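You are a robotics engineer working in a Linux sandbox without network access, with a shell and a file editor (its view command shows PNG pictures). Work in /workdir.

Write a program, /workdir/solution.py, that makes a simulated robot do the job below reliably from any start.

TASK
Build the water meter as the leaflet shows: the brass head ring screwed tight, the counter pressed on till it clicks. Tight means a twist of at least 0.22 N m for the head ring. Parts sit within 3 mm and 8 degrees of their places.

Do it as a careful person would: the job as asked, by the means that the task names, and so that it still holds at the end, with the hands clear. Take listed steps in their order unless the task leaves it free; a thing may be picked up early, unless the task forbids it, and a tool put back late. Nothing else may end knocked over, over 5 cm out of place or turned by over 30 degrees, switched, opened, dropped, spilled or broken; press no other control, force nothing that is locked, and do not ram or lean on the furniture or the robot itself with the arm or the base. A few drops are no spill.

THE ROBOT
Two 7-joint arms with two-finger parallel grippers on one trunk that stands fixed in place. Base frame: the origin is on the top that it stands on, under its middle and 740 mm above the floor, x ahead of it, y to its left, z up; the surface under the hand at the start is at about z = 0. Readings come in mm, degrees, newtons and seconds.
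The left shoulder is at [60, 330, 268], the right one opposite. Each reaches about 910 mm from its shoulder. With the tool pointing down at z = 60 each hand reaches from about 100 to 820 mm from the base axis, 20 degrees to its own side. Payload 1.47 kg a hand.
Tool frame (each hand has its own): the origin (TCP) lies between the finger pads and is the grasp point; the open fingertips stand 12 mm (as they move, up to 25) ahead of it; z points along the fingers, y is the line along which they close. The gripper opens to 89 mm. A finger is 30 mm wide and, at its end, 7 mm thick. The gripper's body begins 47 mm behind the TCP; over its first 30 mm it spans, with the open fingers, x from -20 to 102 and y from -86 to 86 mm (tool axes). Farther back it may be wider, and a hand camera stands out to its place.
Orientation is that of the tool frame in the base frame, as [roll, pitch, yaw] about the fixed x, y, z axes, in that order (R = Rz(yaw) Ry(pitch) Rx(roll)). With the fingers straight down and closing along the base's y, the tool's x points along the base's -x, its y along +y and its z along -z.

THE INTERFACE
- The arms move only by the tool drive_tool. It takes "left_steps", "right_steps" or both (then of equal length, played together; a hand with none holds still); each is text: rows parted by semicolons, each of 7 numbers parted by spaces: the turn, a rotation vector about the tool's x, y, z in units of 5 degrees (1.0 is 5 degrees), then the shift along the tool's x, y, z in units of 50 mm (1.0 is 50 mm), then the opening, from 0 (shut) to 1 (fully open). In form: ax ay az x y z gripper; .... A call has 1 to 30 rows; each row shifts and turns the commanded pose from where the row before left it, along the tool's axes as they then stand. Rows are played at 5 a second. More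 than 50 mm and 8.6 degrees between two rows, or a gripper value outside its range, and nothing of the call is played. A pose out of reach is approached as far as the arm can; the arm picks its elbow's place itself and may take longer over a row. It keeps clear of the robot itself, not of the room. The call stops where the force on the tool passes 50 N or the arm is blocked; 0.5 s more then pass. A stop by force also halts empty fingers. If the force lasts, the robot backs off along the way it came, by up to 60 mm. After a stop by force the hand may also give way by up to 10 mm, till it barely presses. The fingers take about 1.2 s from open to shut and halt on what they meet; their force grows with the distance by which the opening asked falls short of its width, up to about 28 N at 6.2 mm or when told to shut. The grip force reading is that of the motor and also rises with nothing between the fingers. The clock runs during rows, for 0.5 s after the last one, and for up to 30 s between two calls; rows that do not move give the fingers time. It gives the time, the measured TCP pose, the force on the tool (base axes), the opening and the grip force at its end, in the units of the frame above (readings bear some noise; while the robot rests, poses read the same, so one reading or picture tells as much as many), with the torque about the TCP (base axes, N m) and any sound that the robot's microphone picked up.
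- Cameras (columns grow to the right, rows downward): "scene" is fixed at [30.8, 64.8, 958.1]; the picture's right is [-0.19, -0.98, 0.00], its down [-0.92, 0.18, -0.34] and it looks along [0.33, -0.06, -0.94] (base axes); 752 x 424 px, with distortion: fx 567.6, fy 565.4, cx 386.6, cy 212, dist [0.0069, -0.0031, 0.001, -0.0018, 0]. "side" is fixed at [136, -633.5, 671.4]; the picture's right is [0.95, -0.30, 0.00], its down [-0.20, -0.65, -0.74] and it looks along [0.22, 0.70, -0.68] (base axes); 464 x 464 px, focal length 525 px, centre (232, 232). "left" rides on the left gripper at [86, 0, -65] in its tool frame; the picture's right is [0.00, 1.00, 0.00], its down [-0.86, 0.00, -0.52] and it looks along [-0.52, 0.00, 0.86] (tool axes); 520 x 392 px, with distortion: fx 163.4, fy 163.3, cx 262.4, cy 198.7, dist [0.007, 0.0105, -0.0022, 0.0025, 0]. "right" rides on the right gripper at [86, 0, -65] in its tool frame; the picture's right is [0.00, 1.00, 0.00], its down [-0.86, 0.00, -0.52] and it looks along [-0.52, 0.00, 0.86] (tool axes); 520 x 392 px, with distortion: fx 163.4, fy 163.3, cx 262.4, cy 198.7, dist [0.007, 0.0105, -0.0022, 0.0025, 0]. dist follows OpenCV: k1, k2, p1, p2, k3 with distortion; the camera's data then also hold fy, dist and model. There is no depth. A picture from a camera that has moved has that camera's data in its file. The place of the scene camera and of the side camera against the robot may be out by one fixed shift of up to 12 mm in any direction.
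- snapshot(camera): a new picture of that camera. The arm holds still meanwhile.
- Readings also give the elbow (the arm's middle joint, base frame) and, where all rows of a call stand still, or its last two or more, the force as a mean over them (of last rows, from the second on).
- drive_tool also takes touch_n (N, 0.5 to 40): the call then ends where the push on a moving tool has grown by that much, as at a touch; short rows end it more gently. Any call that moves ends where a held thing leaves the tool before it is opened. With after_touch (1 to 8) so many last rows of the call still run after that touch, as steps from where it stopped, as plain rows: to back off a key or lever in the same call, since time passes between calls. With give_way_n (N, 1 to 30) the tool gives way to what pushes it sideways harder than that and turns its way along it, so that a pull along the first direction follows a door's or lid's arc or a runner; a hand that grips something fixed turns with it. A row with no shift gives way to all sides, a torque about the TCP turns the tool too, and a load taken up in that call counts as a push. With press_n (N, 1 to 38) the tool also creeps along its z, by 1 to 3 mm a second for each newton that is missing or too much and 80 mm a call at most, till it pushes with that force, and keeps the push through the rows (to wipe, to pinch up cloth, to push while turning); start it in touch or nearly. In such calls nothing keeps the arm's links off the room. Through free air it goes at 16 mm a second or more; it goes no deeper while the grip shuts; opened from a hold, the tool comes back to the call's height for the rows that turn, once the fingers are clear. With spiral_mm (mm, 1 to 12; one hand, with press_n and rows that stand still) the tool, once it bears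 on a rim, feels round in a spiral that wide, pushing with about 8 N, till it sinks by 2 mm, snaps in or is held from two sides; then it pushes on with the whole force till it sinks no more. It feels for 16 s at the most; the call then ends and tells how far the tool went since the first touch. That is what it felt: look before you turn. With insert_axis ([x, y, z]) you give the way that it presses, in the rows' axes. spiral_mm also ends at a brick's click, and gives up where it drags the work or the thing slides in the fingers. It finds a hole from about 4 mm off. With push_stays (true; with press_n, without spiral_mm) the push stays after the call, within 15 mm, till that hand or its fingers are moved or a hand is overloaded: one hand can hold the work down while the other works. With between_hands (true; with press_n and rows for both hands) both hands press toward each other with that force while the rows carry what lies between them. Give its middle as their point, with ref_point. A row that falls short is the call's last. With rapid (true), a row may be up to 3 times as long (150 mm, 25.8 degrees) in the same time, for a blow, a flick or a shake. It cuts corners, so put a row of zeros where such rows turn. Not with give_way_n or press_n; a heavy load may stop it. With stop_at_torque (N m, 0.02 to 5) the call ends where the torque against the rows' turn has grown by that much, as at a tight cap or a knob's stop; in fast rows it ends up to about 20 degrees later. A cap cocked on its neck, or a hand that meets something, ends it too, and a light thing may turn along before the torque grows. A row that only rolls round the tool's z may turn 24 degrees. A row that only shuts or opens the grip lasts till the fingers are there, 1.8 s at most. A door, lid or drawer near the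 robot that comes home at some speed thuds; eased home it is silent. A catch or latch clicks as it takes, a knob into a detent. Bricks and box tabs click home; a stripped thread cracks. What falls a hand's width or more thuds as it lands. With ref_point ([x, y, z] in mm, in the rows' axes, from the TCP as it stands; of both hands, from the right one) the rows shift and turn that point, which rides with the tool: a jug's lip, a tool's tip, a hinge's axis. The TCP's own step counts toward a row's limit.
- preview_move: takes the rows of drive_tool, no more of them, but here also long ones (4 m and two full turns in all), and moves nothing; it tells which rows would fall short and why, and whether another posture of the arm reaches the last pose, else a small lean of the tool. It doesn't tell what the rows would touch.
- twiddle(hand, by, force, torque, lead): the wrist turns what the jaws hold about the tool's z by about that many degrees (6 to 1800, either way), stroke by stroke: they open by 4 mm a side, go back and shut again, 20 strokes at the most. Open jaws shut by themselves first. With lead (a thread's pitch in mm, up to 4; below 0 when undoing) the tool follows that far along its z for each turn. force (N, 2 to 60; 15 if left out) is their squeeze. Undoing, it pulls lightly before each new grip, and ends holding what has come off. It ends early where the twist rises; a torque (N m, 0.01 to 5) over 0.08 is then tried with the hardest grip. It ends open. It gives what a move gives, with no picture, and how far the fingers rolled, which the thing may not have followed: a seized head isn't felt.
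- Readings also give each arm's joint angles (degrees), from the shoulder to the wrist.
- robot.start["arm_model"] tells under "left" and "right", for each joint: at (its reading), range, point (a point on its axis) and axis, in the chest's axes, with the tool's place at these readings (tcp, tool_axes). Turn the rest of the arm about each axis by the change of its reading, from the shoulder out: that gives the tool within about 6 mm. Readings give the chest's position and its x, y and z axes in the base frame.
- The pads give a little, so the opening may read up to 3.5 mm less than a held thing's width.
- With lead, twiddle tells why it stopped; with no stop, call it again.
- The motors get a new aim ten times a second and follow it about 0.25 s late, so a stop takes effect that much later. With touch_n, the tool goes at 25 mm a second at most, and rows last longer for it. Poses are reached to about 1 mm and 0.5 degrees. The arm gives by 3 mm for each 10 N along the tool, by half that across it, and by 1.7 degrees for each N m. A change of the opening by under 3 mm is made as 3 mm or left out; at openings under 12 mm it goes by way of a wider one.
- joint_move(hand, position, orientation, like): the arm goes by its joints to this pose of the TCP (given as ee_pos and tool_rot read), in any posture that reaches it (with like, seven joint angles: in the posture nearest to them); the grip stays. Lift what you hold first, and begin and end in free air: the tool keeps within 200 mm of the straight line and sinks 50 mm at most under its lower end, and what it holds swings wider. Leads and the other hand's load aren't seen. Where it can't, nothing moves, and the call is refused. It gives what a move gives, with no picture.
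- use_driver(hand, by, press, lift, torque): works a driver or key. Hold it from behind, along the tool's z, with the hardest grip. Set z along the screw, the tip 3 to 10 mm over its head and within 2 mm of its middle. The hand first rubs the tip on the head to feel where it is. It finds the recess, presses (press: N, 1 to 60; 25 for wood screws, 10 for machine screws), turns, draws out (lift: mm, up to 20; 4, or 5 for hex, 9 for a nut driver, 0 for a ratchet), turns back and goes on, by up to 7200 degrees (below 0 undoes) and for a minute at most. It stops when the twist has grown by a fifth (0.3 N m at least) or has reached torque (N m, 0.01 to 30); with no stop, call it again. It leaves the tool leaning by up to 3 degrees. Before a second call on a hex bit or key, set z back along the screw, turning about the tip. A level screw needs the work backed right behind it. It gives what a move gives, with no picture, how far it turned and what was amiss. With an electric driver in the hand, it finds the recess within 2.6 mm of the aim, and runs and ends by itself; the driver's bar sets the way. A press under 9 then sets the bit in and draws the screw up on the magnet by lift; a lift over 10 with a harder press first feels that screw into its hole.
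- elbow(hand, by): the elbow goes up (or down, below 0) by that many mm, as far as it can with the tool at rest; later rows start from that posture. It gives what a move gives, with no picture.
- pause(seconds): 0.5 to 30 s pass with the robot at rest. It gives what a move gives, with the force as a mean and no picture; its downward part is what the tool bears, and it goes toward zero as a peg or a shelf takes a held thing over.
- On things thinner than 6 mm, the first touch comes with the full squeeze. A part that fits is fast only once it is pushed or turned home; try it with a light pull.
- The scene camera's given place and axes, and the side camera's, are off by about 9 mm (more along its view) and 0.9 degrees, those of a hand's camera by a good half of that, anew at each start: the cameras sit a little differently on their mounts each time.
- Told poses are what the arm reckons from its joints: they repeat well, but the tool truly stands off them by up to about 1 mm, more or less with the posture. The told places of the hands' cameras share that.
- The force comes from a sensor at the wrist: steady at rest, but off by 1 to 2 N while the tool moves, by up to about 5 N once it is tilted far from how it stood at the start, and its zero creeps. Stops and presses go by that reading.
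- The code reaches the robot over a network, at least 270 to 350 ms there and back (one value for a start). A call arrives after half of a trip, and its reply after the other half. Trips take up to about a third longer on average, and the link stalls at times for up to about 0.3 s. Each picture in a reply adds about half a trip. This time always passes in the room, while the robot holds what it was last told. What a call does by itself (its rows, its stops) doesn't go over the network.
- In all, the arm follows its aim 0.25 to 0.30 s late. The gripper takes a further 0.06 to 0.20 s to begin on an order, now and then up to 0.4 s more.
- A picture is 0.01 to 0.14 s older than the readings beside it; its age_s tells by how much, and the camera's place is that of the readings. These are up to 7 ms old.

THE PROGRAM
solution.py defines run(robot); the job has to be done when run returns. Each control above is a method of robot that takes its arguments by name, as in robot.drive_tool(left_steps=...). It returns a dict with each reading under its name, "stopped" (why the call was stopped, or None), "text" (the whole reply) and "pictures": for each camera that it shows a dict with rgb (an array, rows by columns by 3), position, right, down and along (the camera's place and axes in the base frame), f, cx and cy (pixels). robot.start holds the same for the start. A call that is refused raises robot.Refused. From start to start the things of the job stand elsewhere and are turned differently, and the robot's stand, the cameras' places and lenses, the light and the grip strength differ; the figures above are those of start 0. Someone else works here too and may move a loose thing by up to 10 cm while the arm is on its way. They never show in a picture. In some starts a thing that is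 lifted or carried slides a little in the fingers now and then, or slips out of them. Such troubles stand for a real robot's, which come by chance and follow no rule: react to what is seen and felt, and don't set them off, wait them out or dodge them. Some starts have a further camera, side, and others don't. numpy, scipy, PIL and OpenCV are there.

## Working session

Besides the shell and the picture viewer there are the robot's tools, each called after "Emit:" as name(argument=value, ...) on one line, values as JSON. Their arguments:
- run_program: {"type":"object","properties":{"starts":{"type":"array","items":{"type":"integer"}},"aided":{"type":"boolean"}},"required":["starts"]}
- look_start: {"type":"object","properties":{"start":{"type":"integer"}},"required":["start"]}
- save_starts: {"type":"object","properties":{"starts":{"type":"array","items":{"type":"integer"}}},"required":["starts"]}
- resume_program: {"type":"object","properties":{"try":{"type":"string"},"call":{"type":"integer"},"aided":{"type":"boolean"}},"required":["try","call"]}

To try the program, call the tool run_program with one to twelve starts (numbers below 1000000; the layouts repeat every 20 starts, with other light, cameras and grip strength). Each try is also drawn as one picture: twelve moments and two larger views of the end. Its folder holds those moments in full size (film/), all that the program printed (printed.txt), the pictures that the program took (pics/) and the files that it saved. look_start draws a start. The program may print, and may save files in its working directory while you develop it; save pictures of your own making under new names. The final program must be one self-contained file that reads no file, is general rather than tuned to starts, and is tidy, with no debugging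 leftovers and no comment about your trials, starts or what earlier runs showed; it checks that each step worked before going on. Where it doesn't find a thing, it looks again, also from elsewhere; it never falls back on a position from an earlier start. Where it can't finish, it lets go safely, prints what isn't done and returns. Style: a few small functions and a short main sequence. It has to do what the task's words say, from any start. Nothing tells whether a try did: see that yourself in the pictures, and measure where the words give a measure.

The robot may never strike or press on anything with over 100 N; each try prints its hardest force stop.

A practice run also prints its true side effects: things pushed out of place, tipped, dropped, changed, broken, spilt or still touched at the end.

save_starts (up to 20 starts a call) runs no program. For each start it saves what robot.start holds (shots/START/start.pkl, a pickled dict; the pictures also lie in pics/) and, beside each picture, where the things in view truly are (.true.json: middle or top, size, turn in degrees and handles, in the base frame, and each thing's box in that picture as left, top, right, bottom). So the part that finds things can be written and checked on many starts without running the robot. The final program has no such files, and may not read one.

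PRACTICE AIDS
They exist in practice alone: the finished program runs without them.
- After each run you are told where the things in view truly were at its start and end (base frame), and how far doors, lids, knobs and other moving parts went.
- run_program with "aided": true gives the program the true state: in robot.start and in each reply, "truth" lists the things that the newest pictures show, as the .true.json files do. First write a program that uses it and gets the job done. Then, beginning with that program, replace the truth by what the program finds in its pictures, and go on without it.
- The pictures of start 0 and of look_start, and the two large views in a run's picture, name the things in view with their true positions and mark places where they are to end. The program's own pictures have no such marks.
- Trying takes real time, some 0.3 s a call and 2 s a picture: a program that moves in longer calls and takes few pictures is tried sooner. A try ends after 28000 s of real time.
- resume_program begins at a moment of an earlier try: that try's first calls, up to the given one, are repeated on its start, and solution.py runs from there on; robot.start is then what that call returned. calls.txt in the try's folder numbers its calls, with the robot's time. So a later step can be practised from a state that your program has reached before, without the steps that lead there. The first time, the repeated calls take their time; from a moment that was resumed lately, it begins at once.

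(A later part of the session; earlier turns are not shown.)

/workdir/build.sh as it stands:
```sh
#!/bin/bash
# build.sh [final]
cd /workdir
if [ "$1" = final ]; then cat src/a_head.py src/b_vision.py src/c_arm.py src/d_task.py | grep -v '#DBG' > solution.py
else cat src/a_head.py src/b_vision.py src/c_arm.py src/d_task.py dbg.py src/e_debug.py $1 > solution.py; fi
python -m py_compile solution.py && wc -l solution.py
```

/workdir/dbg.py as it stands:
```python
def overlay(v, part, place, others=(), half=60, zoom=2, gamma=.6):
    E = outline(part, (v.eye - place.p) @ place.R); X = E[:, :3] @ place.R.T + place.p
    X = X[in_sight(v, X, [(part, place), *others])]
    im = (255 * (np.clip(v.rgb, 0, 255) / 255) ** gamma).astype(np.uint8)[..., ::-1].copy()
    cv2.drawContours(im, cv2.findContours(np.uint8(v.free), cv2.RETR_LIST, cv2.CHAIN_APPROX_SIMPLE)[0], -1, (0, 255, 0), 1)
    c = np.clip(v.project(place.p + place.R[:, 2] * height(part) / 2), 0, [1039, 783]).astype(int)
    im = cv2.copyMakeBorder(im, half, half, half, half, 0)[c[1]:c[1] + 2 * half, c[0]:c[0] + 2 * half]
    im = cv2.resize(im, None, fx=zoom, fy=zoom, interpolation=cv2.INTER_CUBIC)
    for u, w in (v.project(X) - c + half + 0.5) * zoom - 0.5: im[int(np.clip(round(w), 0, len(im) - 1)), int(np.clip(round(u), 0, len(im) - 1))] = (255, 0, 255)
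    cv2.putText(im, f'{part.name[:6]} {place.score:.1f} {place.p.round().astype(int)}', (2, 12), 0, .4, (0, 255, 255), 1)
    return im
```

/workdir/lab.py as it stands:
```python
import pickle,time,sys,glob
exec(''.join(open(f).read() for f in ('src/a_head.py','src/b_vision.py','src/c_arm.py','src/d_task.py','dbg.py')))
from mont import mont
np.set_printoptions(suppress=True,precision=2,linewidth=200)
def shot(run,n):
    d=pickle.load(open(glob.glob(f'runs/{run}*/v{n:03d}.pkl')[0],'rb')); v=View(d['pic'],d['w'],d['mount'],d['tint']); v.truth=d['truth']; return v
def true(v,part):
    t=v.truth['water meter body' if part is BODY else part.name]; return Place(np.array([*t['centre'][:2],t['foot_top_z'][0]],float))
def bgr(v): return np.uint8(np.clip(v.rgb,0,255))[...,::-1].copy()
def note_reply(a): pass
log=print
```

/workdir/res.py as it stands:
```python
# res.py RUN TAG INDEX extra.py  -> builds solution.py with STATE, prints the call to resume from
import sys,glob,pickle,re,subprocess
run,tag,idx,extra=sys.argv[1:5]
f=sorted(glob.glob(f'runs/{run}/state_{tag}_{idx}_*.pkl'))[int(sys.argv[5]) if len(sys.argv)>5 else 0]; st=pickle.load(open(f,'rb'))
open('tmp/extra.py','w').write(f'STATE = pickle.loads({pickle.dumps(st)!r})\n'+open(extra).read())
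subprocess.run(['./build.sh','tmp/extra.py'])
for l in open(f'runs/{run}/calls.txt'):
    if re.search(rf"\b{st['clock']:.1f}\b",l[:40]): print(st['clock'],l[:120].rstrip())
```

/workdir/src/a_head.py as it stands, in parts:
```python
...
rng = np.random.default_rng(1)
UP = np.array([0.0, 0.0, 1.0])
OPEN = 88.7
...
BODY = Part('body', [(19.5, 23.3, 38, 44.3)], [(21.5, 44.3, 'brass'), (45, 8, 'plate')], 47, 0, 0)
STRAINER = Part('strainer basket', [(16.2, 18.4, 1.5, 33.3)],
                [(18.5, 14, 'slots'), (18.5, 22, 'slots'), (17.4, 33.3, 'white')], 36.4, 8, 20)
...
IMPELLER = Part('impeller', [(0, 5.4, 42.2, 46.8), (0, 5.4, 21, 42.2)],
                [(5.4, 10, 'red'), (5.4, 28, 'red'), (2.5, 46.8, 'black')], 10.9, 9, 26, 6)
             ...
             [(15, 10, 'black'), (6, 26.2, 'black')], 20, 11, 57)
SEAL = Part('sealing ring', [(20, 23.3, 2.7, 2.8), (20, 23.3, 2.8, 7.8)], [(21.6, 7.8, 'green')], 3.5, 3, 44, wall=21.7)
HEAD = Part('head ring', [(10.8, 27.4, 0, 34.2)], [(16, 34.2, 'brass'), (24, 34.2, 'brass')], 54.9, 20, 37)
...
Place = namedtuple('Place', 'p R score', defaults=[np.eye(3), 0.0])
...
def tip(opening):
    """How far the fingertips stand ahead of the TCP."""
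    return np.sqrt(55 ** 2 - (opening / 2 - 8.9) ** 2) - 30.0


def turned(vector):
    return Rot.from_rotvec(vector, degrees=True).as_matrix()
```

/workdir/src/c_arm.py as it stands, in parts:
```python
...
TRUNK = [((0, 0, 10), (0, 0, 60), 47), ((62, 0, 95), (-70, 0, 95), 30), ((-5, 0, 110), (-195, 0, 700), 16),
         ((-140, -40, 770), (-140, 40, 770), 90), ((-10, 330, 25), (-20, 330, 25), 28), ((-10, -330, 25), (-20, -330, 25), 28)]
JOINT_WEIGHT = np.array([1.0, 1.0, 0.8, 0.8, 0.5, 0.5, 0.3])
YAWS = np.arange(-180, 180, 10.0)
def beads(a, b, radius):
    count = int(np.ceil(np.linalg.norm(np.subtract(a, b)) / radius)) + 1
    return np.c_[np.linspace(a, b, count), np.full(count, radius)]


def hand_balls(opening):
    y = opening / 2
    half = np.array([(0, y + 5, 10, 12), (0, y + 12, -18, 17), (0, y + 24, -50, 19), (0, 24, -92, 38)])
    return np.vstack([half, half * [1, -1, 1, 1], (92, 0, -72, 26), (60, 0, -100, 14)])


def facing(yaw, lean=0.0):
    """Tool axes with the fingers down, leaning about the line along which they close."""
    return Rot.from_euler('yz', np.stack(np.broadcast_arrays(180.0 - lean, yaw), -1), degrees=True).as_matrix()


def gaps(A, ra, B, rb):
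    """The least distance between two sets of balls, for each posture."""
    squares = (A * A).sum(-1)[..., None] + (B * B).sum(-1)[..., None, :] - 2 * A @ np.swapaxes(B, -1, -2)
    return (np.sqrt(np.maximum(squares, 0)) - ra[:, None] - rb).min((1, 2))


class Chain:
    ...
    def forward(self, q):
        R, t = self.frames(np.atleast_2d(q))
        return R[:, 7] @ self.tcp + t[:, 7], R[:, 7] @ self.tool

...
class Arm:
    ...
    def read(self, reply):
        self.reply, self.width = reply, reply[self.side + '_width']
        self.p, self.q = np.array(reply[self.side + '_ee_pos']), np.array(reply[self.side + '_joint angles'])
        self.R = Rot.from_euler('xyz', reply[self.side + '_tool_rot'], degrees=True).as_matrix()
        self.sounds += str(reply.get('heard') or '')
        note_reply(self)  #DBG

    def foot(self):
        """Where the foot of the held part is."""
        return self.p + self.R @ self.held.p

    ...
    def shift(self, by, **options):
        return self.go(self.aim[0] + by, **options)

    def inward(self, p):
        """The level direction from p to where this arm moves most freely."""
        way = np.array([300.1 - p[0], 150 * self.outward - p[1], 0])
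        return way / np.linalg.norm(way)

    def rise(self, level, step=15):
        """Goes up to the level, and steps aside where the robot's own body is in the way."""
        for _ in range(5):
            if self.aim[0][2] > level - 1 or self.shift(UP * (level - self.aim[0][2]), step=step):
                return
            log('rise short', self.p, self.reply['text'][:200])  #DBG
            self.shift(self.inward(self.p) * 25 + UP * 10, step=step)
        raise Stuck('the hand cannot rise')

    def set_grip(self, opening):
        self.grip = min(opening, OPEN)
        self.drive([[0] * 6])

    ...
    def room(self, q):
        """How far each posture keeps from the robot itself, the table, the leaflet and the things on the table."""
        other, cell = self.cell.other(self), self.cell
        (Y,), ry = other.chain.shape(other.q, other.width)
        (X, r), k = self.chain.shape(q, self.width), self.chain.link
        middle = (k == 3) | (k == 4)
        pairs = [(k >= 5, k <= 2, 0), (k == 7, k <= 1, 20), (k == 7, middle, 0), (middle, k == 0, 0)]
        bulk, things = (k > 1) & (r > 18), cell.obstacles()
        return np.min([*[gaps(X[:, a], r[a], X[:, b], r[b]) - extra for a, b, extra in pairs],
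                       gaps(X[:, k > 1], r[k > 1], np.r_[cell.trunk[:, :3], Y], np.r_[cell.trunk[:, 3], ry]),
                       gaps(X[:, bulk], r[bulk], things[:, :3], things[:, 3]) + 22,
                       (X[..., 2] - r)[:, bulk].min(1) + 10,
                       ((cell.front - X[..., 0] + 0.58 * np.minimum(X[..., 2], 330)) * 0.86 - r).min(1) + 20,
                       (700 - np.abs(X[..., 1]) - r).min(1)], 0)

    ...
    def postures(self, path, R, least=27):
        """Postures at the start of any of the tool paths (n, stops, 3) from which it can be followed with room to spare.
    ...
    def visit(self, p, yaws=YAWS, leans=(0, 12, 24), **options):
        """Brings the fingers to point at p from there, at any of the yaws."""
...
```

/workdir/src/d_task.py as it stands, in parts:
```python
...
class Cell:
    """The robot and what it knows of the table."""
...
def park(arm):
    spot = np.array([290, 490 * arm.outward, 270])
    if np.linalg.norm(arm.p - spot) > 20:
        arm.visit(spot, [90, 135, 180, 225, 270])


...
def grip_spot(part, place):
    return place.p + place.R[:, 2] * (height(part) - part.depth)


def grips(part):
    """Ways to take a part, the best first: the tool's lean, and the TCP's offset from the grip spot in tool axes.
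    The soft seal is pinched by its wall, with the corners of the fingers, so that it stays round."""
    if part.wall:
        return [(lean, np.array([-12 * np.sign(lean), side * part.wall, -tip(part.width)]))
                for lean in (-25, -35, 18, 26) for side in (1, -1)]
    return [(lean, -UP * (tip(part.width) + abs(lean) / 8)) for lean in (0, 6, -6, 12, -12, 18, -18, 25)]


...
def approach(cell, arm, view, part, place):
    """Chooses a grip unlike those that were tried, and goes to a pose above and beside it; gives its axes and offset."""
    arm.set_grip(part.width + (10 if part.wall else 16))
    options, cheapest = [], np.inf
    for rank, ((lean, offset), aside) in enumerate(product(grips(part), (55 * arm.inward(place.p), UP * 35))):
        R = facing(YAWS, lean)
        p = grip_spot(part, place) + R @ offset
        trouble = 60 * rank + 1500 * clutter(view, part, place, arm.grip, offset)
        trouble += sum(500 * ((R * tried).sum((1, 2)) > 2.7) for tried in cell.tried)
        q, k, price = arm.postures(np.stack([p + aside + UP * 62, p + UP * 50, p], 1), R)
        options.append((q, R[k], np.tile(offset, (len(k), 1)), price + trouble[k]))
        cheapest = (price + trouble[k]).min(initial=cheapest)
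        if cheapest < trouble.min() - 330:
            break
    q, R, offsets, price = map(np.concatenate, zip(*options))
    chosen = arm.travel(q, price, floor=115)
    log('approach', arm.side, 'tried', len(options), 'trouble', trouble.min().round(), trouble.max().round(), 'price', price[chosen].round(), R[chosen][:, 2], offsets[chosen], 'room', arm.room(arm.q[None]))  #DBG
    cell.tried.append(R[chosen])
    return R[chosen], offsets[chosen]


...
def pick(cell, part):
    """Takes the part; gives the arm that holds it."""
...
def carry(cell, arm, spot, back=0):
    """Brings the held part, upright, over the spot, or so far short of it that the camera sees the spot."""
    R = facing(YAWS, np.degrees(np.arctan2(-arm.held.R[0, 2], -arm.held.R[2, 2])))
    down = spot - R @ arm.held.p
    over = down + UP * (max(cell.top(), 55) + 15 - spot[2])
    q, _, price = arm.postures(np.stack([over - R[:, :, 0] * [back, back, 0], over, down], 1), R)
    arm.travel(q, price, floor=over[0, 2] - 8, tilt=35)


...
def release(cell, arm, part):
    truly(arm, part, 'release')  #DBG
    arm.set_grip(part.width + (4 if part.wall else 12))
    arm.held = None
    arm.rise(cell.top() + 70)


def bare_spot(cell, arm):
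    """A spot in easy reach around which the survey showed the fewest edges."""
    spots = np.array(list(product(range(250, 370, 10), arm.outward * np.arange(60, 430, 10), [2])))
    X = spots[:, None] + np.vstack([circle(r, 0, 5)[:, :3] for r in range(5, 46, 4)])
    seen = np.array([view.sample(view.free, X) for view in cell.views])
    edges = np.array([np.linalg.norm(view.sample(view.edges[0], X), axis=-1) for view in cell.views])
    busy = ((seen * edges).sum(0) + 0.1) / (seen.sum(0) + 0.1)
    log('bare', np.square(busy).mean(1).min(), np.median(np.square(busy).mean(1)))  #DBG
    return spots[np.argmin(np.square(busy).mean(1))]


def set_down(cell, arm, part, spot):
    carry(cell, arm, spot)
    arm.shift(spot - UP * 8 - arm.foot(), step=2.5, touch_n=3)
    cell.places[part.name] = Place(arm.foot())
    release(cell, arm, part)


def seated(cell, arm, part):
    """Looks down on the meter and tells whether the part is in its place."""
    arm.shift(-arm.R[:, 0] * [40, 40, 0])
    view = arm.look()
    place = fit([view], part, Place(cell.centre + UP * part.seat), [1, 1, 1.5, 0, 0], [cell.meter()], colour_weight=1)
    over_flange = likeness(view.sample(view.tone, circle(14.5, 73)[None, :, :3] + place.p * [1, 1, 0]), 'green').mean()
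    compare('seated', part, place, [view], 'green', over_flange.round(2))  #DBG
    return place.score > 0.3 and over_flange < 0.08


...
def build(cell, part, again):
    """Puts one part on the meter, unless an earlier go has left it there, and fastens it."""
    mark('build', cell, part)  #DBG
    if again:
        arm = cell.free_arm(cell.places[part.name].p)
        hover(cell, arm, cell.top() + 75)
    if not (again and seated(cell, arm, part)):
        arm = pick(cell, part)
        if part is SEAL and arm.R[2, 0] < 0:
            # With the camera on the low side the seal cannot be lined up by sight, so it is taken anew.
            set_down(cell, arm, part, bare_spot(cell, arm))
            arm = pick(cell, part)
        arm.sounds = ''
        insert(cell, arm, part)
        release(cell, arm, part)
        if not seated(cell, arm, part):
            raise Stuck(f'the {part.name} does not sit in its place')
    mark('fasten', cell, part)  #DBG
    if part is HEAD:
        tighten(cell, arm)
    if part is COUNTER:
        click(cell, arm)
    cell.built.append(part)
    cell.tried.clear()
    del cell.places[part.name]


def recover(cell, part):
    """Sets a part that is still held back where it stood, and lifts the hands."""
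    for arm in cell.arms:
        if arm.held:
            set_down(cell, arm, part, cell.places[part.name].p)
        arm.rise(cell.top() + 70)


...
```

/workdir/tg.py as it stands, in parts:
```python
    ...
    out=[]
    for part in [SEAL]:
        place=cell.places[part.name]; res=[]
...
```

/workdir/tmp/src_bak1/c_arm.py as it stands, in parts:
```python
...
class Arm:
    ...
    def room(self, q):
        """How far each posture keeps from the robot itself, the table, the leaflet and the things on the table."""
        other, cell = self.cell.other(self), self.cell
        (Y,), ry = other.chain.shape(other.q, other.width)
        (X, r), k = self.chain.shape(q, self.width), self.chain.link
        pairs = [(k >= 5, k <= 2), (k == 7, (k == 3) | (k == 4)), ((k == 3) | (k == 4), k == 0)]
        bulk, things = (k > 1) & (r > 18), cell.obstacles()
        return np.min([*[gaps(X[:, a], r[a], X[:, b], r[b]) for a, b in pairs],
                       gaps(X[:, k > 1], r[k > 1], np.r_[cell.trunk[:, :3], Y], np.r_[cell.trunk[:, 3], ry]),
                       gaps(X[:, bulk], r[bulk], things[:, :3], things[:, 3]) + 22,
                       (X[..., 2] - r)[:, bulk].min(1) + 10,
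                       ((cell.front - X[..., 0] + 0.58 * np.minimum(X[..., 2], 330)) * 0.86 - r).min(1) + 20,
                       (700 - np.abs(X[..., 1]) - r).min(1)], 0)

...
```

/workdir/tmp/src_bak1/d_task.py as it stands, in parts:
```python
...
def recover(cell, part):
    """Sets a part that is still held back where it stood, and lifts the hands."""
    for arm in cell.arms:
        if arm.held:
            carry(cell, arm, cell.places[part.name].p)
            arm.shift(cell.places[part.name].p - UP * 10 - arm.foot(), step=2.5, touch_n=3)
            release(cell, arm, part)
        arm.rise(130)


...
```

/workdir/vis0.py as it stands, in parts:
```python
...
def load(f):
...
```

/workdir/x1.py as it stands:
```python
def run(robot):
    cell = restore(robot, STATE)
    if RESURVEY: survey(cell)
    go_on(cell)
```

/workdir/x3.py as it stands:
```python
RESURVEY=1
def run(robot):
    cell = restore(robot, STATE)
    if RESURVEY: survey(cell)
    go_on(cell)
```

```bash
cd /workdir && cat > x2.py <<'E'
def run(robot):
    cell = Cell(robot); arm = cell.arms[1]; out = []
    park(cell.arms[0])
    for w, col, az, yaws in ((50, (0, 0, 0), 0, (0, 90, 180, 270)), (50, (0, 0, 0), -45, (45, 135, 225, 315)), (70, (60, -330, 0), 0, (0, 90, 180)), (30, (60, -330, 0), 0, (0, 90))):
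      u = turned(UP * az)[:, 0]; col = np.array(col, float)
      for y0 in yaws:
        arm.set_grip(w)
        try: arm.visit(col + u * 290 + UP * 170, [y0])
        except Stuck: continue
        for k in range(30):
            R = facing(y0 + rng.uniform(-45, 45))
            lean = rng.uniform(0, 25) + 10 * bool(col[0]); d = az + rng.uniform(-40, 40)
            R = turned(turned(UP * d)[:, 1] * lean) @ R
            z = rng.uniform(40, 130)
            p1 = col + u * 260 + UP * z; p2 = col + u * 30 + UP * z
            turn = Rot.from_matrix(arm.R.T @ R).as_rotvec(degrees=True)
            rows = [[*turn / 5, *(p1 - arm.p) @ arm.R / 50, w / OPEN], [0, 0, 0, *(p2 - p1) @ R / 50, w / OPEN]]
            t = robot.preview_move(right_steps='; '.join(' '.join(f'{v:.4f}' for v in r) for r in rows))['text']
            out.append((az, w, p1, p2, R, arm.q, t))
    pickle.dump(out, open('/workdir/tmp/prev3.pkl', 'wb'))
E
./build.sh x2.py
```

```text
1003 solution.py
```

Emit:
run_program(starts=[5], aided=true)

```text
start 5: the program ran to its end; ended at 199 s after 391 calls; force stops 0; side effects: none; picture: runs/052_start5/film.png
truly, at the start (base frame, mm): water meter body middle [267.0, -72.0, 22.0], turned -34.0 degrees; strainer basket middle [129.0, 239.0, 17.0], turned -65.0 degrees; measuring chamber middle [281.0, 209.0, 26.0], turned -171.0 degrees; impeller middle [227.0, 238.0, 29.0], turned -73.0 degrees; chamber cover middle [312.0, 134.0, 18.0], turned 110.0 degrees; sealing ring middle [161.0, -328.0, 9.0], turned -107.0 degrees; head ring middle [242.0, -224.0, 22.0], turned 109.0 degrees; counter middle [279.0, -381.0, 17.0], turned 77.0 degrees; water meter leaflet middle [553.0, -119.0, 133.0], turned -94.0 degrees; meter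 insert tray middle [286.0, 162.0, 6.0], turned -89.0 degrees; meter head tray middle [241.0, -313.0, 6.0], turned -93.0 degrees
truly, at the end (base frame, mm): water meter body middle [267.0, -72.0, 22.0], turned -34.0 degrees; strainer basket middle [129.0, 239.0, 17.0], turned -65.0 degrees; measuring chamber middle [281.0, 209.0, 26.0], turned -171.0 degrees; impeller middle [227.0, 238.0, 29.0], turned -73.0 degrees; chamber cover middle [312.0, 134.0, 18.0], turned 110.0 degrees; sealing ring middle [161.0, -328.0, 9.0], turned -107.0 degrees; head ring middle [242.0, -224.0, 22.0], turned 109.0 degrees; counter middle [279.0, -381.0, 17.0], turned 77.0 degrees; meter head tray middle [241.0, -313.0, 6.0], turned -93.0 degrees; water meter leaflet middle [553.0, -119.0, 133.0], turned -94.0 degrees; meter insert tray middle [286.0, 162.0, 6.0], turned -89.0 degrees
```

```bash
cd /workdir && cat > ts.py <<'E'
exec(open('lab.py').read())
import re,collections
out=pickle.load(open('tmp/prev3.pkl','rb'))
print(collections.Counter(re.sub(r'[\d.]+ (mm|degrees)','',t).split(';')[0] for *_,t in out).most_common(5))
trunk=np.vstack([beads(*c) for c in TRUNK]); column=np.array([(16,0,-207,51),(10,0,-141,46),(0,0,-103,48),(0,0,-68,48),(0,0,-33,48),(0,0,0,48)])+[60,-330,268,0]
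res=collections.defaultdict(list)
for az,w,p1,p2,R,q0,t in out:
    m=re.search(r"row 2 \(row 2: the arm would meet the robot's body; short by ([\d.]+) mm and ([\d.]+)",t)
    if not m: continue
    u=(p1-p2)/np.linalg.norm(p1-p2); p=p2+u*float(m[1])
    B=np.array([(0,w/2-5,11,41),(0,45,-51,39),(0,0,-92,77),(90,0,-78,39),(0,0,-143,64)]); B=np.vstack([B,B*[1,-1,1,1]])
    C=column if p2[1]<-200 else trunk
    G=np.linalg.norm((B[:,:3]@R.T+p)[:,None]-C[:,:3],axis=-1)-B[:,3,None]-C[:,3]
    hb=hand_balls(w); H=np.linalg.norm((hb[:,:3]@R.T+p)[:,None]-C[:,:3],axis=-1)-hb[:,3,None]-C[:,3]
    res[(az,w,G.min(1).argmin()%5)].append((G.min(),H.min(),*C[G.min(0).argmin()][:3],np.hypot(*(p-p2+30*u)[:2])))
for k in sorted(res):
    v=np.array(res[k]); print(k,len(v),'guard',np.percentile(v[:,0],[0,25,50,75,100]).round(),'mine',np.percentile(v[:,1],[0,50,100]).round(),np.median(v[:,2:5],0).round(),'dist',np.percentile(v[:,5],[0,50,100]).round())
E
python ts.py
```

```text
[("right hand would fall short: row 2 (row 2: the arm would meet the robot's body", 341), ('right hand would fall short: row 1, 2 (row 1: joint 2, 4 at its end (1 is at the shoulder)', 9), ('every row is in reach', 4), ('right hand would fall short: row 2 (row 2: joint 2, 4 at its end (1 is at the shoulder)', 3), ('right hand would fall short: row 2 (row 2: joint 4 at its end (1 is at the shoulder)', 2)]
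(-45, 50, np.int64(0)) 54 guard [-52. -38. -33. -27. -15.] mine [-34.  -7.   7.] [36.  0. 95.] dist [39. 64. 93.]
(-45, 50, np.int64(1)) 15 guard [-52. -42. -37. -33. -24.] mine [-36. -20.  -5.] [62.  0. 95.] dist [60. 83. 90.]
(-45, 50, np.int64(2)) 3 guard [-31. -26. -21. -18. -16.] mine [-3. -1.  2.] [62.  0. 95.] dist [76. 83. 92.]
(-45, 50, np.int64(3)) 3 guard [-24. -19. -14. -13. -13.] mine [-15.  -3.  -3.] [-15.   0. 140.] dist [ 87. 103. 106.]
(0, 30, np.int64(0)) 33 guard [-3. -1. -0.  1.  6.] mine [14. 21. 30.] [  76. -330.   61.] dist [106. 118. 121.]
(0, 30, np.int64(1)) 6 guard [-0.  0.  1.  2.  5.] mine [21. 25. 27.] [  70. -330.  127.] dist [116. 124. 129.]
(0, 30, np.int64(3)) 21 guard [-10.  -5.  -2.  -1.   1.] mine [ 1.  7. 11.] [  60. -330.  200.] dist [103. 134. 161.]
(0, 50, np.int64(0)) 79 guard [-63. -55. -51. -44. -27.] mine [-36. -17.  -4.] [62.  0. 95.] dist [36. 62. 93.]
(0, 50, np.int64(1)) 15 guard [-63. -48. -42. -37. -36.] mine [-44. -30. -19.] [62.  0. 95.] dist [88. 93. 96.]
(0, 50, np.int64(2)) 24 guard [-61. -46. -42. -36. -29.] mine [-21. -13.  -6.] [62.  0. 95.] dist [60. 84. 99.]
(0, 70, np.int64(0)) 68 guard [-10.  -5.  -4.  -2.  11.] mine [ 9. 22. 29.] [  76. -330.   61.] dist [ 96. 118. 138.]
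(0, 70, np.int64(2)) 3 guard [-1.  1.  3.  3.  4.] mine [32. 36. 38.] [  60. -330.  200.] dist [103. 108. 112.]
(0, 70, np.int64(3)) 17 guard [-7. -1. -0.  1.  5.] mine [ 3.  9. 15.] [  60. -330.  165.] dist [118. 134. 168.]
```

```bash
cd /workdir && python - <<'E'
def sub(f,a,b):
    s=open(f).read(); assert s.count(a)==1,(f,a,s.count(a)); open(f,'w').write(s.replace(a,b))
f='src/c_arm.py'
sub(f,"""JOINT_WEIGHT =""","""# Balls round the column under a shoulder, from the shoulder, as the robot's own check of its moves takes it.
COLUMN = np.array([(16, 0, -207, 51), (10, 0, -141, 46), *[(0, 0, z, 48) for z in (-103, -68, -33, 0)]])
JOINT_WEIGHT =""")
sub(f,"""def facing(""","""def guard_balls(opening):
    \"\"\"The zone round a hand that the robot keeps off its columns.\"\"\"
    half = np.array([(0, opening / 2 - 5, 11, 41), (0, 45, -51, 39)])
    return np.vstack([half, half * [1, -1, 1, 1], (0, 0, -92, 77), (90, 0, -78, 39), (0, 0, -143, 64)])


def facing(""")
sub(f,"""        middle = (k == 3) | (k == 4)
        pairs = [(k >= 5, k <= 2, 0), (k == 7, k <= 1, 20), (k == 7, middle, 0), (middle, k == 0, 0)]
""","""        hand, middle = k == 7, (k == 3) | (k == 4)
        pairs = [((k > 4) & ~hand, k <= 2), (hand, (k == 2) | middle), (middle, k == 0)]
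        (p, R), guard = self.chain.forward(q), guard_balls(self.width)
        columns = np.vstack([COLUMN + [*arm.chain.points[0], 0] for arm in cell.arms])
""")
sub(f,"""        return np.min([*[gaps(X[:, a], r[a], X[:, b], r[b]) - extra for a, b, extra in pairs],
""","""        return np.min([*[gaps(X[:, a], r[a], X[:, b], r[b]) for a, b in pairs],
                       gaps(guard[:, :3] @ R.transpose(0, 2, 1) + p[:, None], guard[:, 3], columns[:, :3], columns[:, 3]) + 25,
""")
s=open('tg.py').read()
a,b=s.index("    for part in [SEAL]:"),len(s)
s=s[:a]+"""    for part in [STRAINER, IMPELLER, SEAL]:
        place=cell.places[part.name]; arm=cell.arms[int(place.p[1]<cell.places[BODY.name].p[1])]
        if place.p[0]>215: continue
        arm.width=part.width+(10 if part.wall else 16); res=[]
        for lean,off in grips(part):
            R=facing(YAWS,lean); p=grip_spot(part,place)+R@off
            q,k,pr=arm.postures(np.stack([p+UP*50,p],1),R)
            res.append((lean,len(set(k)),round(-pr.min(initial=0)/10)))
            if res[-1][2]>42: break
        print(s,part.name[:8],place.p,res,flush=True)
"""
open('tg.py','w').write(s)
E
time python tg.py
```

```text
0 strainer [168. 192.   0.] [(0, 28, 45)]
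0 sealing  [ 150. -196.    0.] [(-25, 23, 30), (-25, 22, 30), (-35, 24, 32), (-35, 23, 32), (18, 22, 29), (18, 23, 29), (26, 21, 30), (26, 21, 30)]
1 strainer [ 62. 460.   0.] [(0, 19, 30), (6, 14, 42), (-6, 7, 37), (12, 15, 45)]
1 impeller [182. 406.   5.] [(0, 26, 41), (6, 25, 45)]
2 impeller [91. 98.  0.] [(0, 14, 45)]
3 impeller [119.  46.   0.] [(0, 1, 29), (6, 5, 35), (-6, 0, 0), (12, 7, 37), (-12, 0, 0), (18, 7, 39), (-18, 0, 0), (25, 9, 41)]
4 strainer [181. 300.   5.] [(0, 0, 0), (6, 9, 31), (-6, 0, 0), (12, 10, 43)]
4 impeller [-20. 202.   0.] [(0, 25, 45)]
4 sealing  [  36. -222.    0.] [(-25, 6, 30), (-25, 7, 30), (-35, 8, 32), (-35, 10, 32), (18, 9, 29), (18, 9, 29), (26, 13, 30), (26, 11, 30)]
5 strainer [129. 239.   0.] [(0, 0, 0), (6, 0, 0), (-6, 0, 0), (12, 9, 35), (-12, 1, 27), (18, 3, 40), (-18, 0, 0), (25, 11, 45)]
5 sealing  [ 161. -328.    5.] [(-25, 0, 0), (-25, 0, 0), (-35, 3, 33), (-35, 4, 34), (18, 0, 0), (18, 0, 0), (26, 1, 29), (26, 0, 0)]
6 strainer [ 38. 195.   0.] [(0, 19, 37), (6, 20, 45)]
6 sealing  [  34. -219.    0.] [(-25, 6, 30), (-25, 7, 30), (-35, 9, 32), (-35, 9, 32), (18, 10, 29), (18, 12, 29), (26, 13, 30), (26, 14, 30)]
7 strainer [ 66. 159.   0.] [(0, 28, 45)]
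7 impeller [135. 155.   0.] [(0, 34, 45)]
8 strainer [192. 197.   0.] [(0, 32, 45)]
8 sealing  [ 211. -253.    5.] [(-25, 24, 35), (-25, 23, 35), (-35, 24, 36), (-35, 23, 36), (18, 26, 34), (18, 24, 34), (26, 21, 35), (26, 23, 35)]
9 strainer [ 81. 108.   0.] [(0, 11, 45)]
9 impeller [173.  37.   5.] [(0, 29, 45)]
9 sealing  [  56. -421.    0.] [(-25, 1, 30), (-25, 0, 0), (-35, 5, 32), (-35, 2, 32), (18, 0, 0), (18, 0, 0), (26, 4, 30), (26, 4, 30)]
10 strainer [112.  89.   0.] [(0, 9, 45)]
10 sealing  [ 162. -324.    0.] [(-25, 1, 27), (-25, 0, 0), (-35, 3, 32), (-35, 4, 32), (18, 0, 0), (18, 0, 0), (26, 1, 30), (26, 1, 29)]
11 impeller [204. 234.   5.] [(0, 30, 45)]
12 sealing  [ 145. -434.    0.] [(-25, 12, 30), (-25, 12, 30), (-35, 19, 32), (-35, 19, 32), (18, 18, 29), (18, 17, 29), (26, 18, 30), (26, 18, 30)]
13 impeller [168. 189.   5.] [(0, 31, 45)]
13 sealing  [  93. -230.    0.] [(-25, 3, 30), (-25, 5, 30), (-35, 7, 32), (-35, 6, 32), (18, 4, 29), (18, 2, 29), (26, 9, 30), (26, 9, 30)]
14 strainer [49. 81.  0.] [(0, 0, 0), (6, 2, 29), (-6, 0, 0), (12, 4, 34), (-12, 0, 0), (18, 4, 35), (-18, 0, 0), (25, 4, 38)]
14 sealing  [ 184. -364.    5.] [(-25, 8, 35), (-25, 7, 35), (-35, 16, 36), (-35, 16, 36), (18, 11, 34), (18, 11, 34), (26, 8, 35), (26, 8, 35)]
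15 strainer [103. 179.   0.] [(0, 29, 45)]
15 sealing  [ 144. -231.    0.] [(-25, 10, 30), (-25, 11, 30), (-35, 18, 32), (-35, 17, 32), (18, 14, 29), (18, 12, 29), (26, 15, 30), (26, 14, 30)]
16 strainer [121. 173.   0.] [(0, 30, 45)]
16 sealing  [ 199. -326.    5.] [(-25, 13, 35), (-25, 13, 35), (-35, 19, 36), (-35, 18, 36), (18, 17, 34), (18, 17, 34), (26, 15, 35), (26, 12, 35)]
17 impeller [106. 216.   0.] [(0, 0, 0), (6, 11, 35), (-6, 4, 31), (12, 13, 45)]
18 strainer [ 94. 116.   0.] [(0, 19, 45)]
18 sealing  [ 211. -286.    5.] [(-25, 22, 35), (-25, 21, 35), (-35, 22, 36), (-35, 21, 36), (18, 13, 34), (18, 15, 34), (26, 11, 35), (26, 13, 35)]
19 strainer [164. 310.   5.] [(0, 0, 0), (6, 0, 0), (-6, 0, 0), (12, 0, 0), (-12, 0, 0), (18, 3, 31), (-18, 0, 0), (25, 4, 33)]
19 impeller [178. 231.   5.] [(0, 24, 45)]
19 sealing  [  76. -188.    0.] [(-25, 18, 30), (-25, 19, 30), (-35, 19, 32), (-35, 18, 32), (18, 14, 29), (18, 17, 29), (26, 14, 30), (26, 13, 30)]
real	0m52.078s
user	0m45.595s
sys	0m5.947s
```

```bash
cd /workdir && python - <<'E'
def sub(f,a,b):
    s=open(f).read(); assert s.count(a)==1,(f,a,s.count(a)); open(f,'w').write(s.replace(a,b))
sub('src/c_arm.py',"(X[..., 2] - r)[:, bulk].min(1) + 10,","(X[..., 2] - r)[:, bulk & (r > 20)].min(1) + 10,")
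E
cat > tt.py <<'E'
exec(open('lab.py').read())
class Rb: pass
rb=Rb(); rb.start=pickle.load(open('shots/5/start.pkl','rb')); cell=Cell(rb); cell.centre=np.array([280,0,0.]); cell.front=430
arm=cell.arms[0]; R=facing(np.array([90,135,180,225,270.])); q,k,pr=arm.postures(np.tile([290,490,270.],(5,1,1)),R); arm.q=q[np.argmin(pr+np.linalg.norm(q-arm.q,axis=1))]
arm=cell.arms[1]; arm.width=13.5
for r in (90,101,115):
  for az in (-120,-90,-45,0,45,90,120):
    place=Place(np.array([60,-330,0])+turned(UP*az)[:,0]*r); res=[]
    for lean in (-25,-35,-45,-55,26,35):
        n=0;b=0
        for side in (1,-1):
            R=facing(YAWS,lean); p=grip_spot(SEAL,place)+R@[-12*np.sign(lean),side*21.7,-tip(3.5)]
            q,k,pr=arm.postures(np.stack([p+UP*62+55*arm.inward(place.p),p+UP*50,p],1),R); n+=len(set(k)); b=max(b,round(-pr.min(initial=0)/10))
        res.append((lean,n,b))
    print(r,az,res,flush=True)
E
time python tt.py
```

```text
90 -120 [(-25, 0, 0), (-35, 0, 0), (-45, 0, 0), (-55, 0, 0), (26, 0, 0), (35, 0, 0)]
90 -90 [(-25, 0, 0), (-35, 0, 0), (-45, 0, 0), (-55, 0, 0), (26, 0, 0), (35, 0, 0)]
90 -45 [(-25, 0, 0), (-35, 0, 0), (-45, 2, 29), (-55, 6, 31), (26, 0, 0), (35, 0, 0)]
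90 0 [(-25, 0, 0), (-35, 0, 0), (-45, 0, 0), (-55, 4, 28), (26, 0, 0), (35, 0, 0)]
90 45 [(-25, 0, 0), (-35, 1, 28), (-45, 6, 31), (-55, 8, 33), (26, 0, 0), (35, 0, 0)]
90 90 [(-25, 1, 29), (-35, 6, 34), (-45, 10, 42), (-55, 9, 45), (26, 2, 35), (35, 0, 0)]
90 120 [(-25, 0, 0), (-35, 4, 29), (-45, 9, 44), (-55, 7, 45), (26, 5, 34), (35, 0, 0)]
101 -120 [(-25, 0, 0), (-35, 0, 0), (-45, 0, 0), (-55, 0, 0), (26, 0, 0), (35, 0, 0)]
101 -90 [(-25, 0, 0), (-35, 0, 0), (-45, 0, 0), (-55, 0, 0), (26, 0, 0), (35, 0, 0)]
101 -45 [(-25, 0, 0), (-35, 4, 32), (-45, 10, 38), (-55, 13, 39), (26, 3, 30), (35, 0, 0)]
101 0 [(-25, 0, 0), (-35, 6, 33), (-45, 12, 36), (-55, 16, 38), (26, 2, 29), (35, 0, 0)]
101 45 [(-25, 0, 0), (-35, 8, 38), (-45, 15, 42), (-55, 16, 44), (26, 8, 34), (35, 0, 0)]
101 90 [(-25, 6, 35), (-35, 14, 45), (-45, 12, 45), (-55, 10, 45), (26, 16, 40), (35, 0, 0)]
101 120 [(-25, 3, 30), (-35, 9, 40), (-45, 11, 45), (-55, 7, 45), (26, 5, 38), (35, 0, 0)]
115 -120 [(-25, 0, 0), (-35, 0, 0), (-45, 0, 0), (-55, 0, 0), (26, 0, 0), (35, 0, 0)]
115 -90 [(-25, 0, 0), (-35, 0, 0), (-45, 3, 29), (-55, 7, 31), (26, 0, 0), (35, 0, 0)]
115 -45 [(-25, 5, 35), (-35, 13, 45), (-45, 19, 45), (-55, 20, 45), (26, 12, 40), (35, 0, 0)]
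115 0 [(-25, 6, 36), (-35, 14, 45), (-45, 22, 45), (-55, 26, 45), (26, 14, 40), (35, 0, 0)]
115 45 [(-25, 9, 42), (-35, 18, 45), (-45, 23, 45), (-55, 25, 45), (26, 20, 40), (35, 0, 0)]
115 90 [(-25, 14, 45), (-35, 20, 45), (-45, 20, 45), (-55, 18, 45), (26, 27, 40), (35, 0, 0)]
115 120 [(-25, 9, 40), (-35, 16, 45), (-45, 18, 45), (-55, 15, 45), (26, 18, 40), (35, 0, 0)]
real	1m9.506s
user	1m1.294s
sys	0m8.156s
```

```bash
cd /workdir && python - <<'E'
def sub(f,a,b):
    s=open(f).read(); assert s.count(a)==1,(f,a,s.count(a)); open(f,'w').write(s.replace(a,b))
f='src/d_task.py'
sub(f,"""        return [(lean, np.array([-12 * np.sign(lean), side * part.wall, -tip(part.width)]))
                for lean in (-25, -35, 18, 26) for side in (1, -1)]
""","""        return [(lean, np.array([13.5, side * part.wall, 1 - tip(part.width)]))
                for lean in (-25, -35, -45, -55) for side in (1, -1)]
""")
s=open(f).read()
a,b=s.index('def bare_spot('),s.index('def seated(')
s=s[:a]+s[b:]
open(f,'w').write(s)
sub(f,"""            set_down(cell, arm, part, cell.places[part.name].p)
""","""            carry(cell, arm, cell.places[part.name].p)
            arm.shift(cell.places[part.name].p - UP * 8 - arm.foot(), step=2.5, touch_n=3)
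            release(cell, arm, part)
""")
sub(f,"""        if part is SEAL and arm.R[2, 0] < 0:
            # With the camera on the low side the seal cannot be lined up by sight, so it is taken anew.
            set_down(cell, arm, part, bare_spot(cell, arm))
            arm = pick(cell, part)
""","")
sub(f,"""    R = facing(YAWS, np.degrees(np.arctan2(-arm.held.R[0, 2], -arm.held.R[2, 2])))
""","""    lean = np.degrees(np.arctan2(-arm.held.R[0, 2], -arm.held.R[2, 2]))
    R = facing(YAWS, lean)
""")
sub(f,"tilt=35)","tilt=abs(lean) + 30)")
sub(f,"55 * arm.inward(place.p)","55 * arm.roomward(place.p)")
sub('src/a_head.py',"3.5, 3, 44, wall=21.7)","3.5, 2.7, 44, wall=21.7)")
f='src/c_arm.py'
sub(f,"""    def inward(self, p):
        \"\"\"The level direction from p to where this arm moves most freely.\"\"\"
        way = np.array([300.1 - p[0], 150 * self.outward - p[1], 0])
""","""    def roomward(self, p):
        \"\"\"The level direction from p in which the hand has more room: off its column, or to the middle of its reach.\"\"\"
        way = (p - self.chain.points[0]) * [1, 1, 0]
        if np.linalg.norm(way) > 170:
            way = np.array([300.1 - p[0], 150 * self.outward - p[1], 0])
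""")
sub(f,"self.inward(self.p)","self.roomward(self.p)")
E
sed -i 's/arm.inward/arm.roomward/; s/for lean in (-25,-35,-45,-55,26,35)/for lean in (-25,-35,-45,-55)/; s/for az in (-120,-90,-45,0,45,90,120)/for az in (-120,-90,0)/' tt.py; python tt.py;  (echo "RESURVEY=0"; cat x1.py) > x3.py; python res.py 033_start5 build 4 x3.py
```

```text
90 -120 [(-25, 1, 30), (-35, 9, 37), (-45, 9, 43), (-55, 6, 45)]
90 -90 [(-25, 1, 29), (-35, 6, 39), (-45, 6, 42), (-55, 6, 45)]
90 0 [(-25, 0, 0), (-35, 0, 0), (-45, 0, 0), (-55, 4, 28)]
101 -120 [(-25, 8, 41), (-35, 15, 45), (-45, 12, 45), (-55, 8, 45)]
101 -90 [(-25, 5, 34), (-35, 10, 45), (-45, 8, 45), (-55, 8, 45)]
101 0 [(-25, 0, 0), (-35, 6, 33), (-45, 12, 36), (-55, 16, 38)]
115 -120 [(-25, 16, 45), (-35, 22, 45), (-45, 14, 45), (-55, 11, 45)]
115 -90 [(-25, 12, 42), (-35, 13, 45), (-45, 16, 45), (-55, 16, 45)]
115 0 [(-25, 6, 36), (-35, 14, 45), (-45, 22, 45), (-55, 26, 45)]
983 solution.py
402.8 224 402.8 s pause
```

Emit:
resume_program(try="033_start5", call=225, aided=true)

```text
start 5: the program ran to its end; ended at 1217 s after 371 calls; force stops 0; side effects: none; picture: runs/053_start5/film.png
truly, at the start (base frame, mm): water meter body middle [267.0, -72.0, 22.0], turned -34.0 degrees; strainer basket middle [129.0, 239.0, 17.0], turned -65.0 degrees; measuring chamber middle [281.0, 209.0, 26.0], turned -171.0 degrees; impeller middle [227.0, 238.0, 29.0], turned -73.0 degrees; chamber cover middle [312.0, 134.0, 18.0], turned 110.0 degrees; sealing ring middle [161.0, -328.0, 9.0], turned -107.0 degrees; head ring middle [242.0, -224.0, 22.0], turned 109.0 degrees; counter middle [279.0, -381.0, 17.0], turned 77.0 degrees; water meter leaflet middle [553.0, -119.0, 133.0], turned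 -94.0 degrees; meter insert tray middle [286.0, 162.0, 6.0], turned -89.0 degrees; meter head tray middle [241.0, -313.0, 6.0], turned -93.0 degrees
truly, at the end (base frame, mm): water meter body middle [266.0, -72.0, 22.0], turned -33.0 degrees; strainer basket middle [266.0, -71.0, 36.0], turned 169.0 degrees; measuring chamber middle [266.0, -72.0, 42.0], turned -100.0 degrees; chamber cover middle [267.0, -72.0, 70.0], turned -160.0 degrees; sealing ring middle [266.0, -71.0, 48.0], turned -128.0 degrees; head ring middle [266.0, -72.0, 54.0], turned 156.0 degrees; counter middle [267.0, -72.0, 83.0], turned 126.0 degrees; meter head tray middle [241.0, -313.0, 6.0], turned -93.0 degrees; meter insert tray middle [286.0, 162.0, 6.0], turned -89.0 degrees
```

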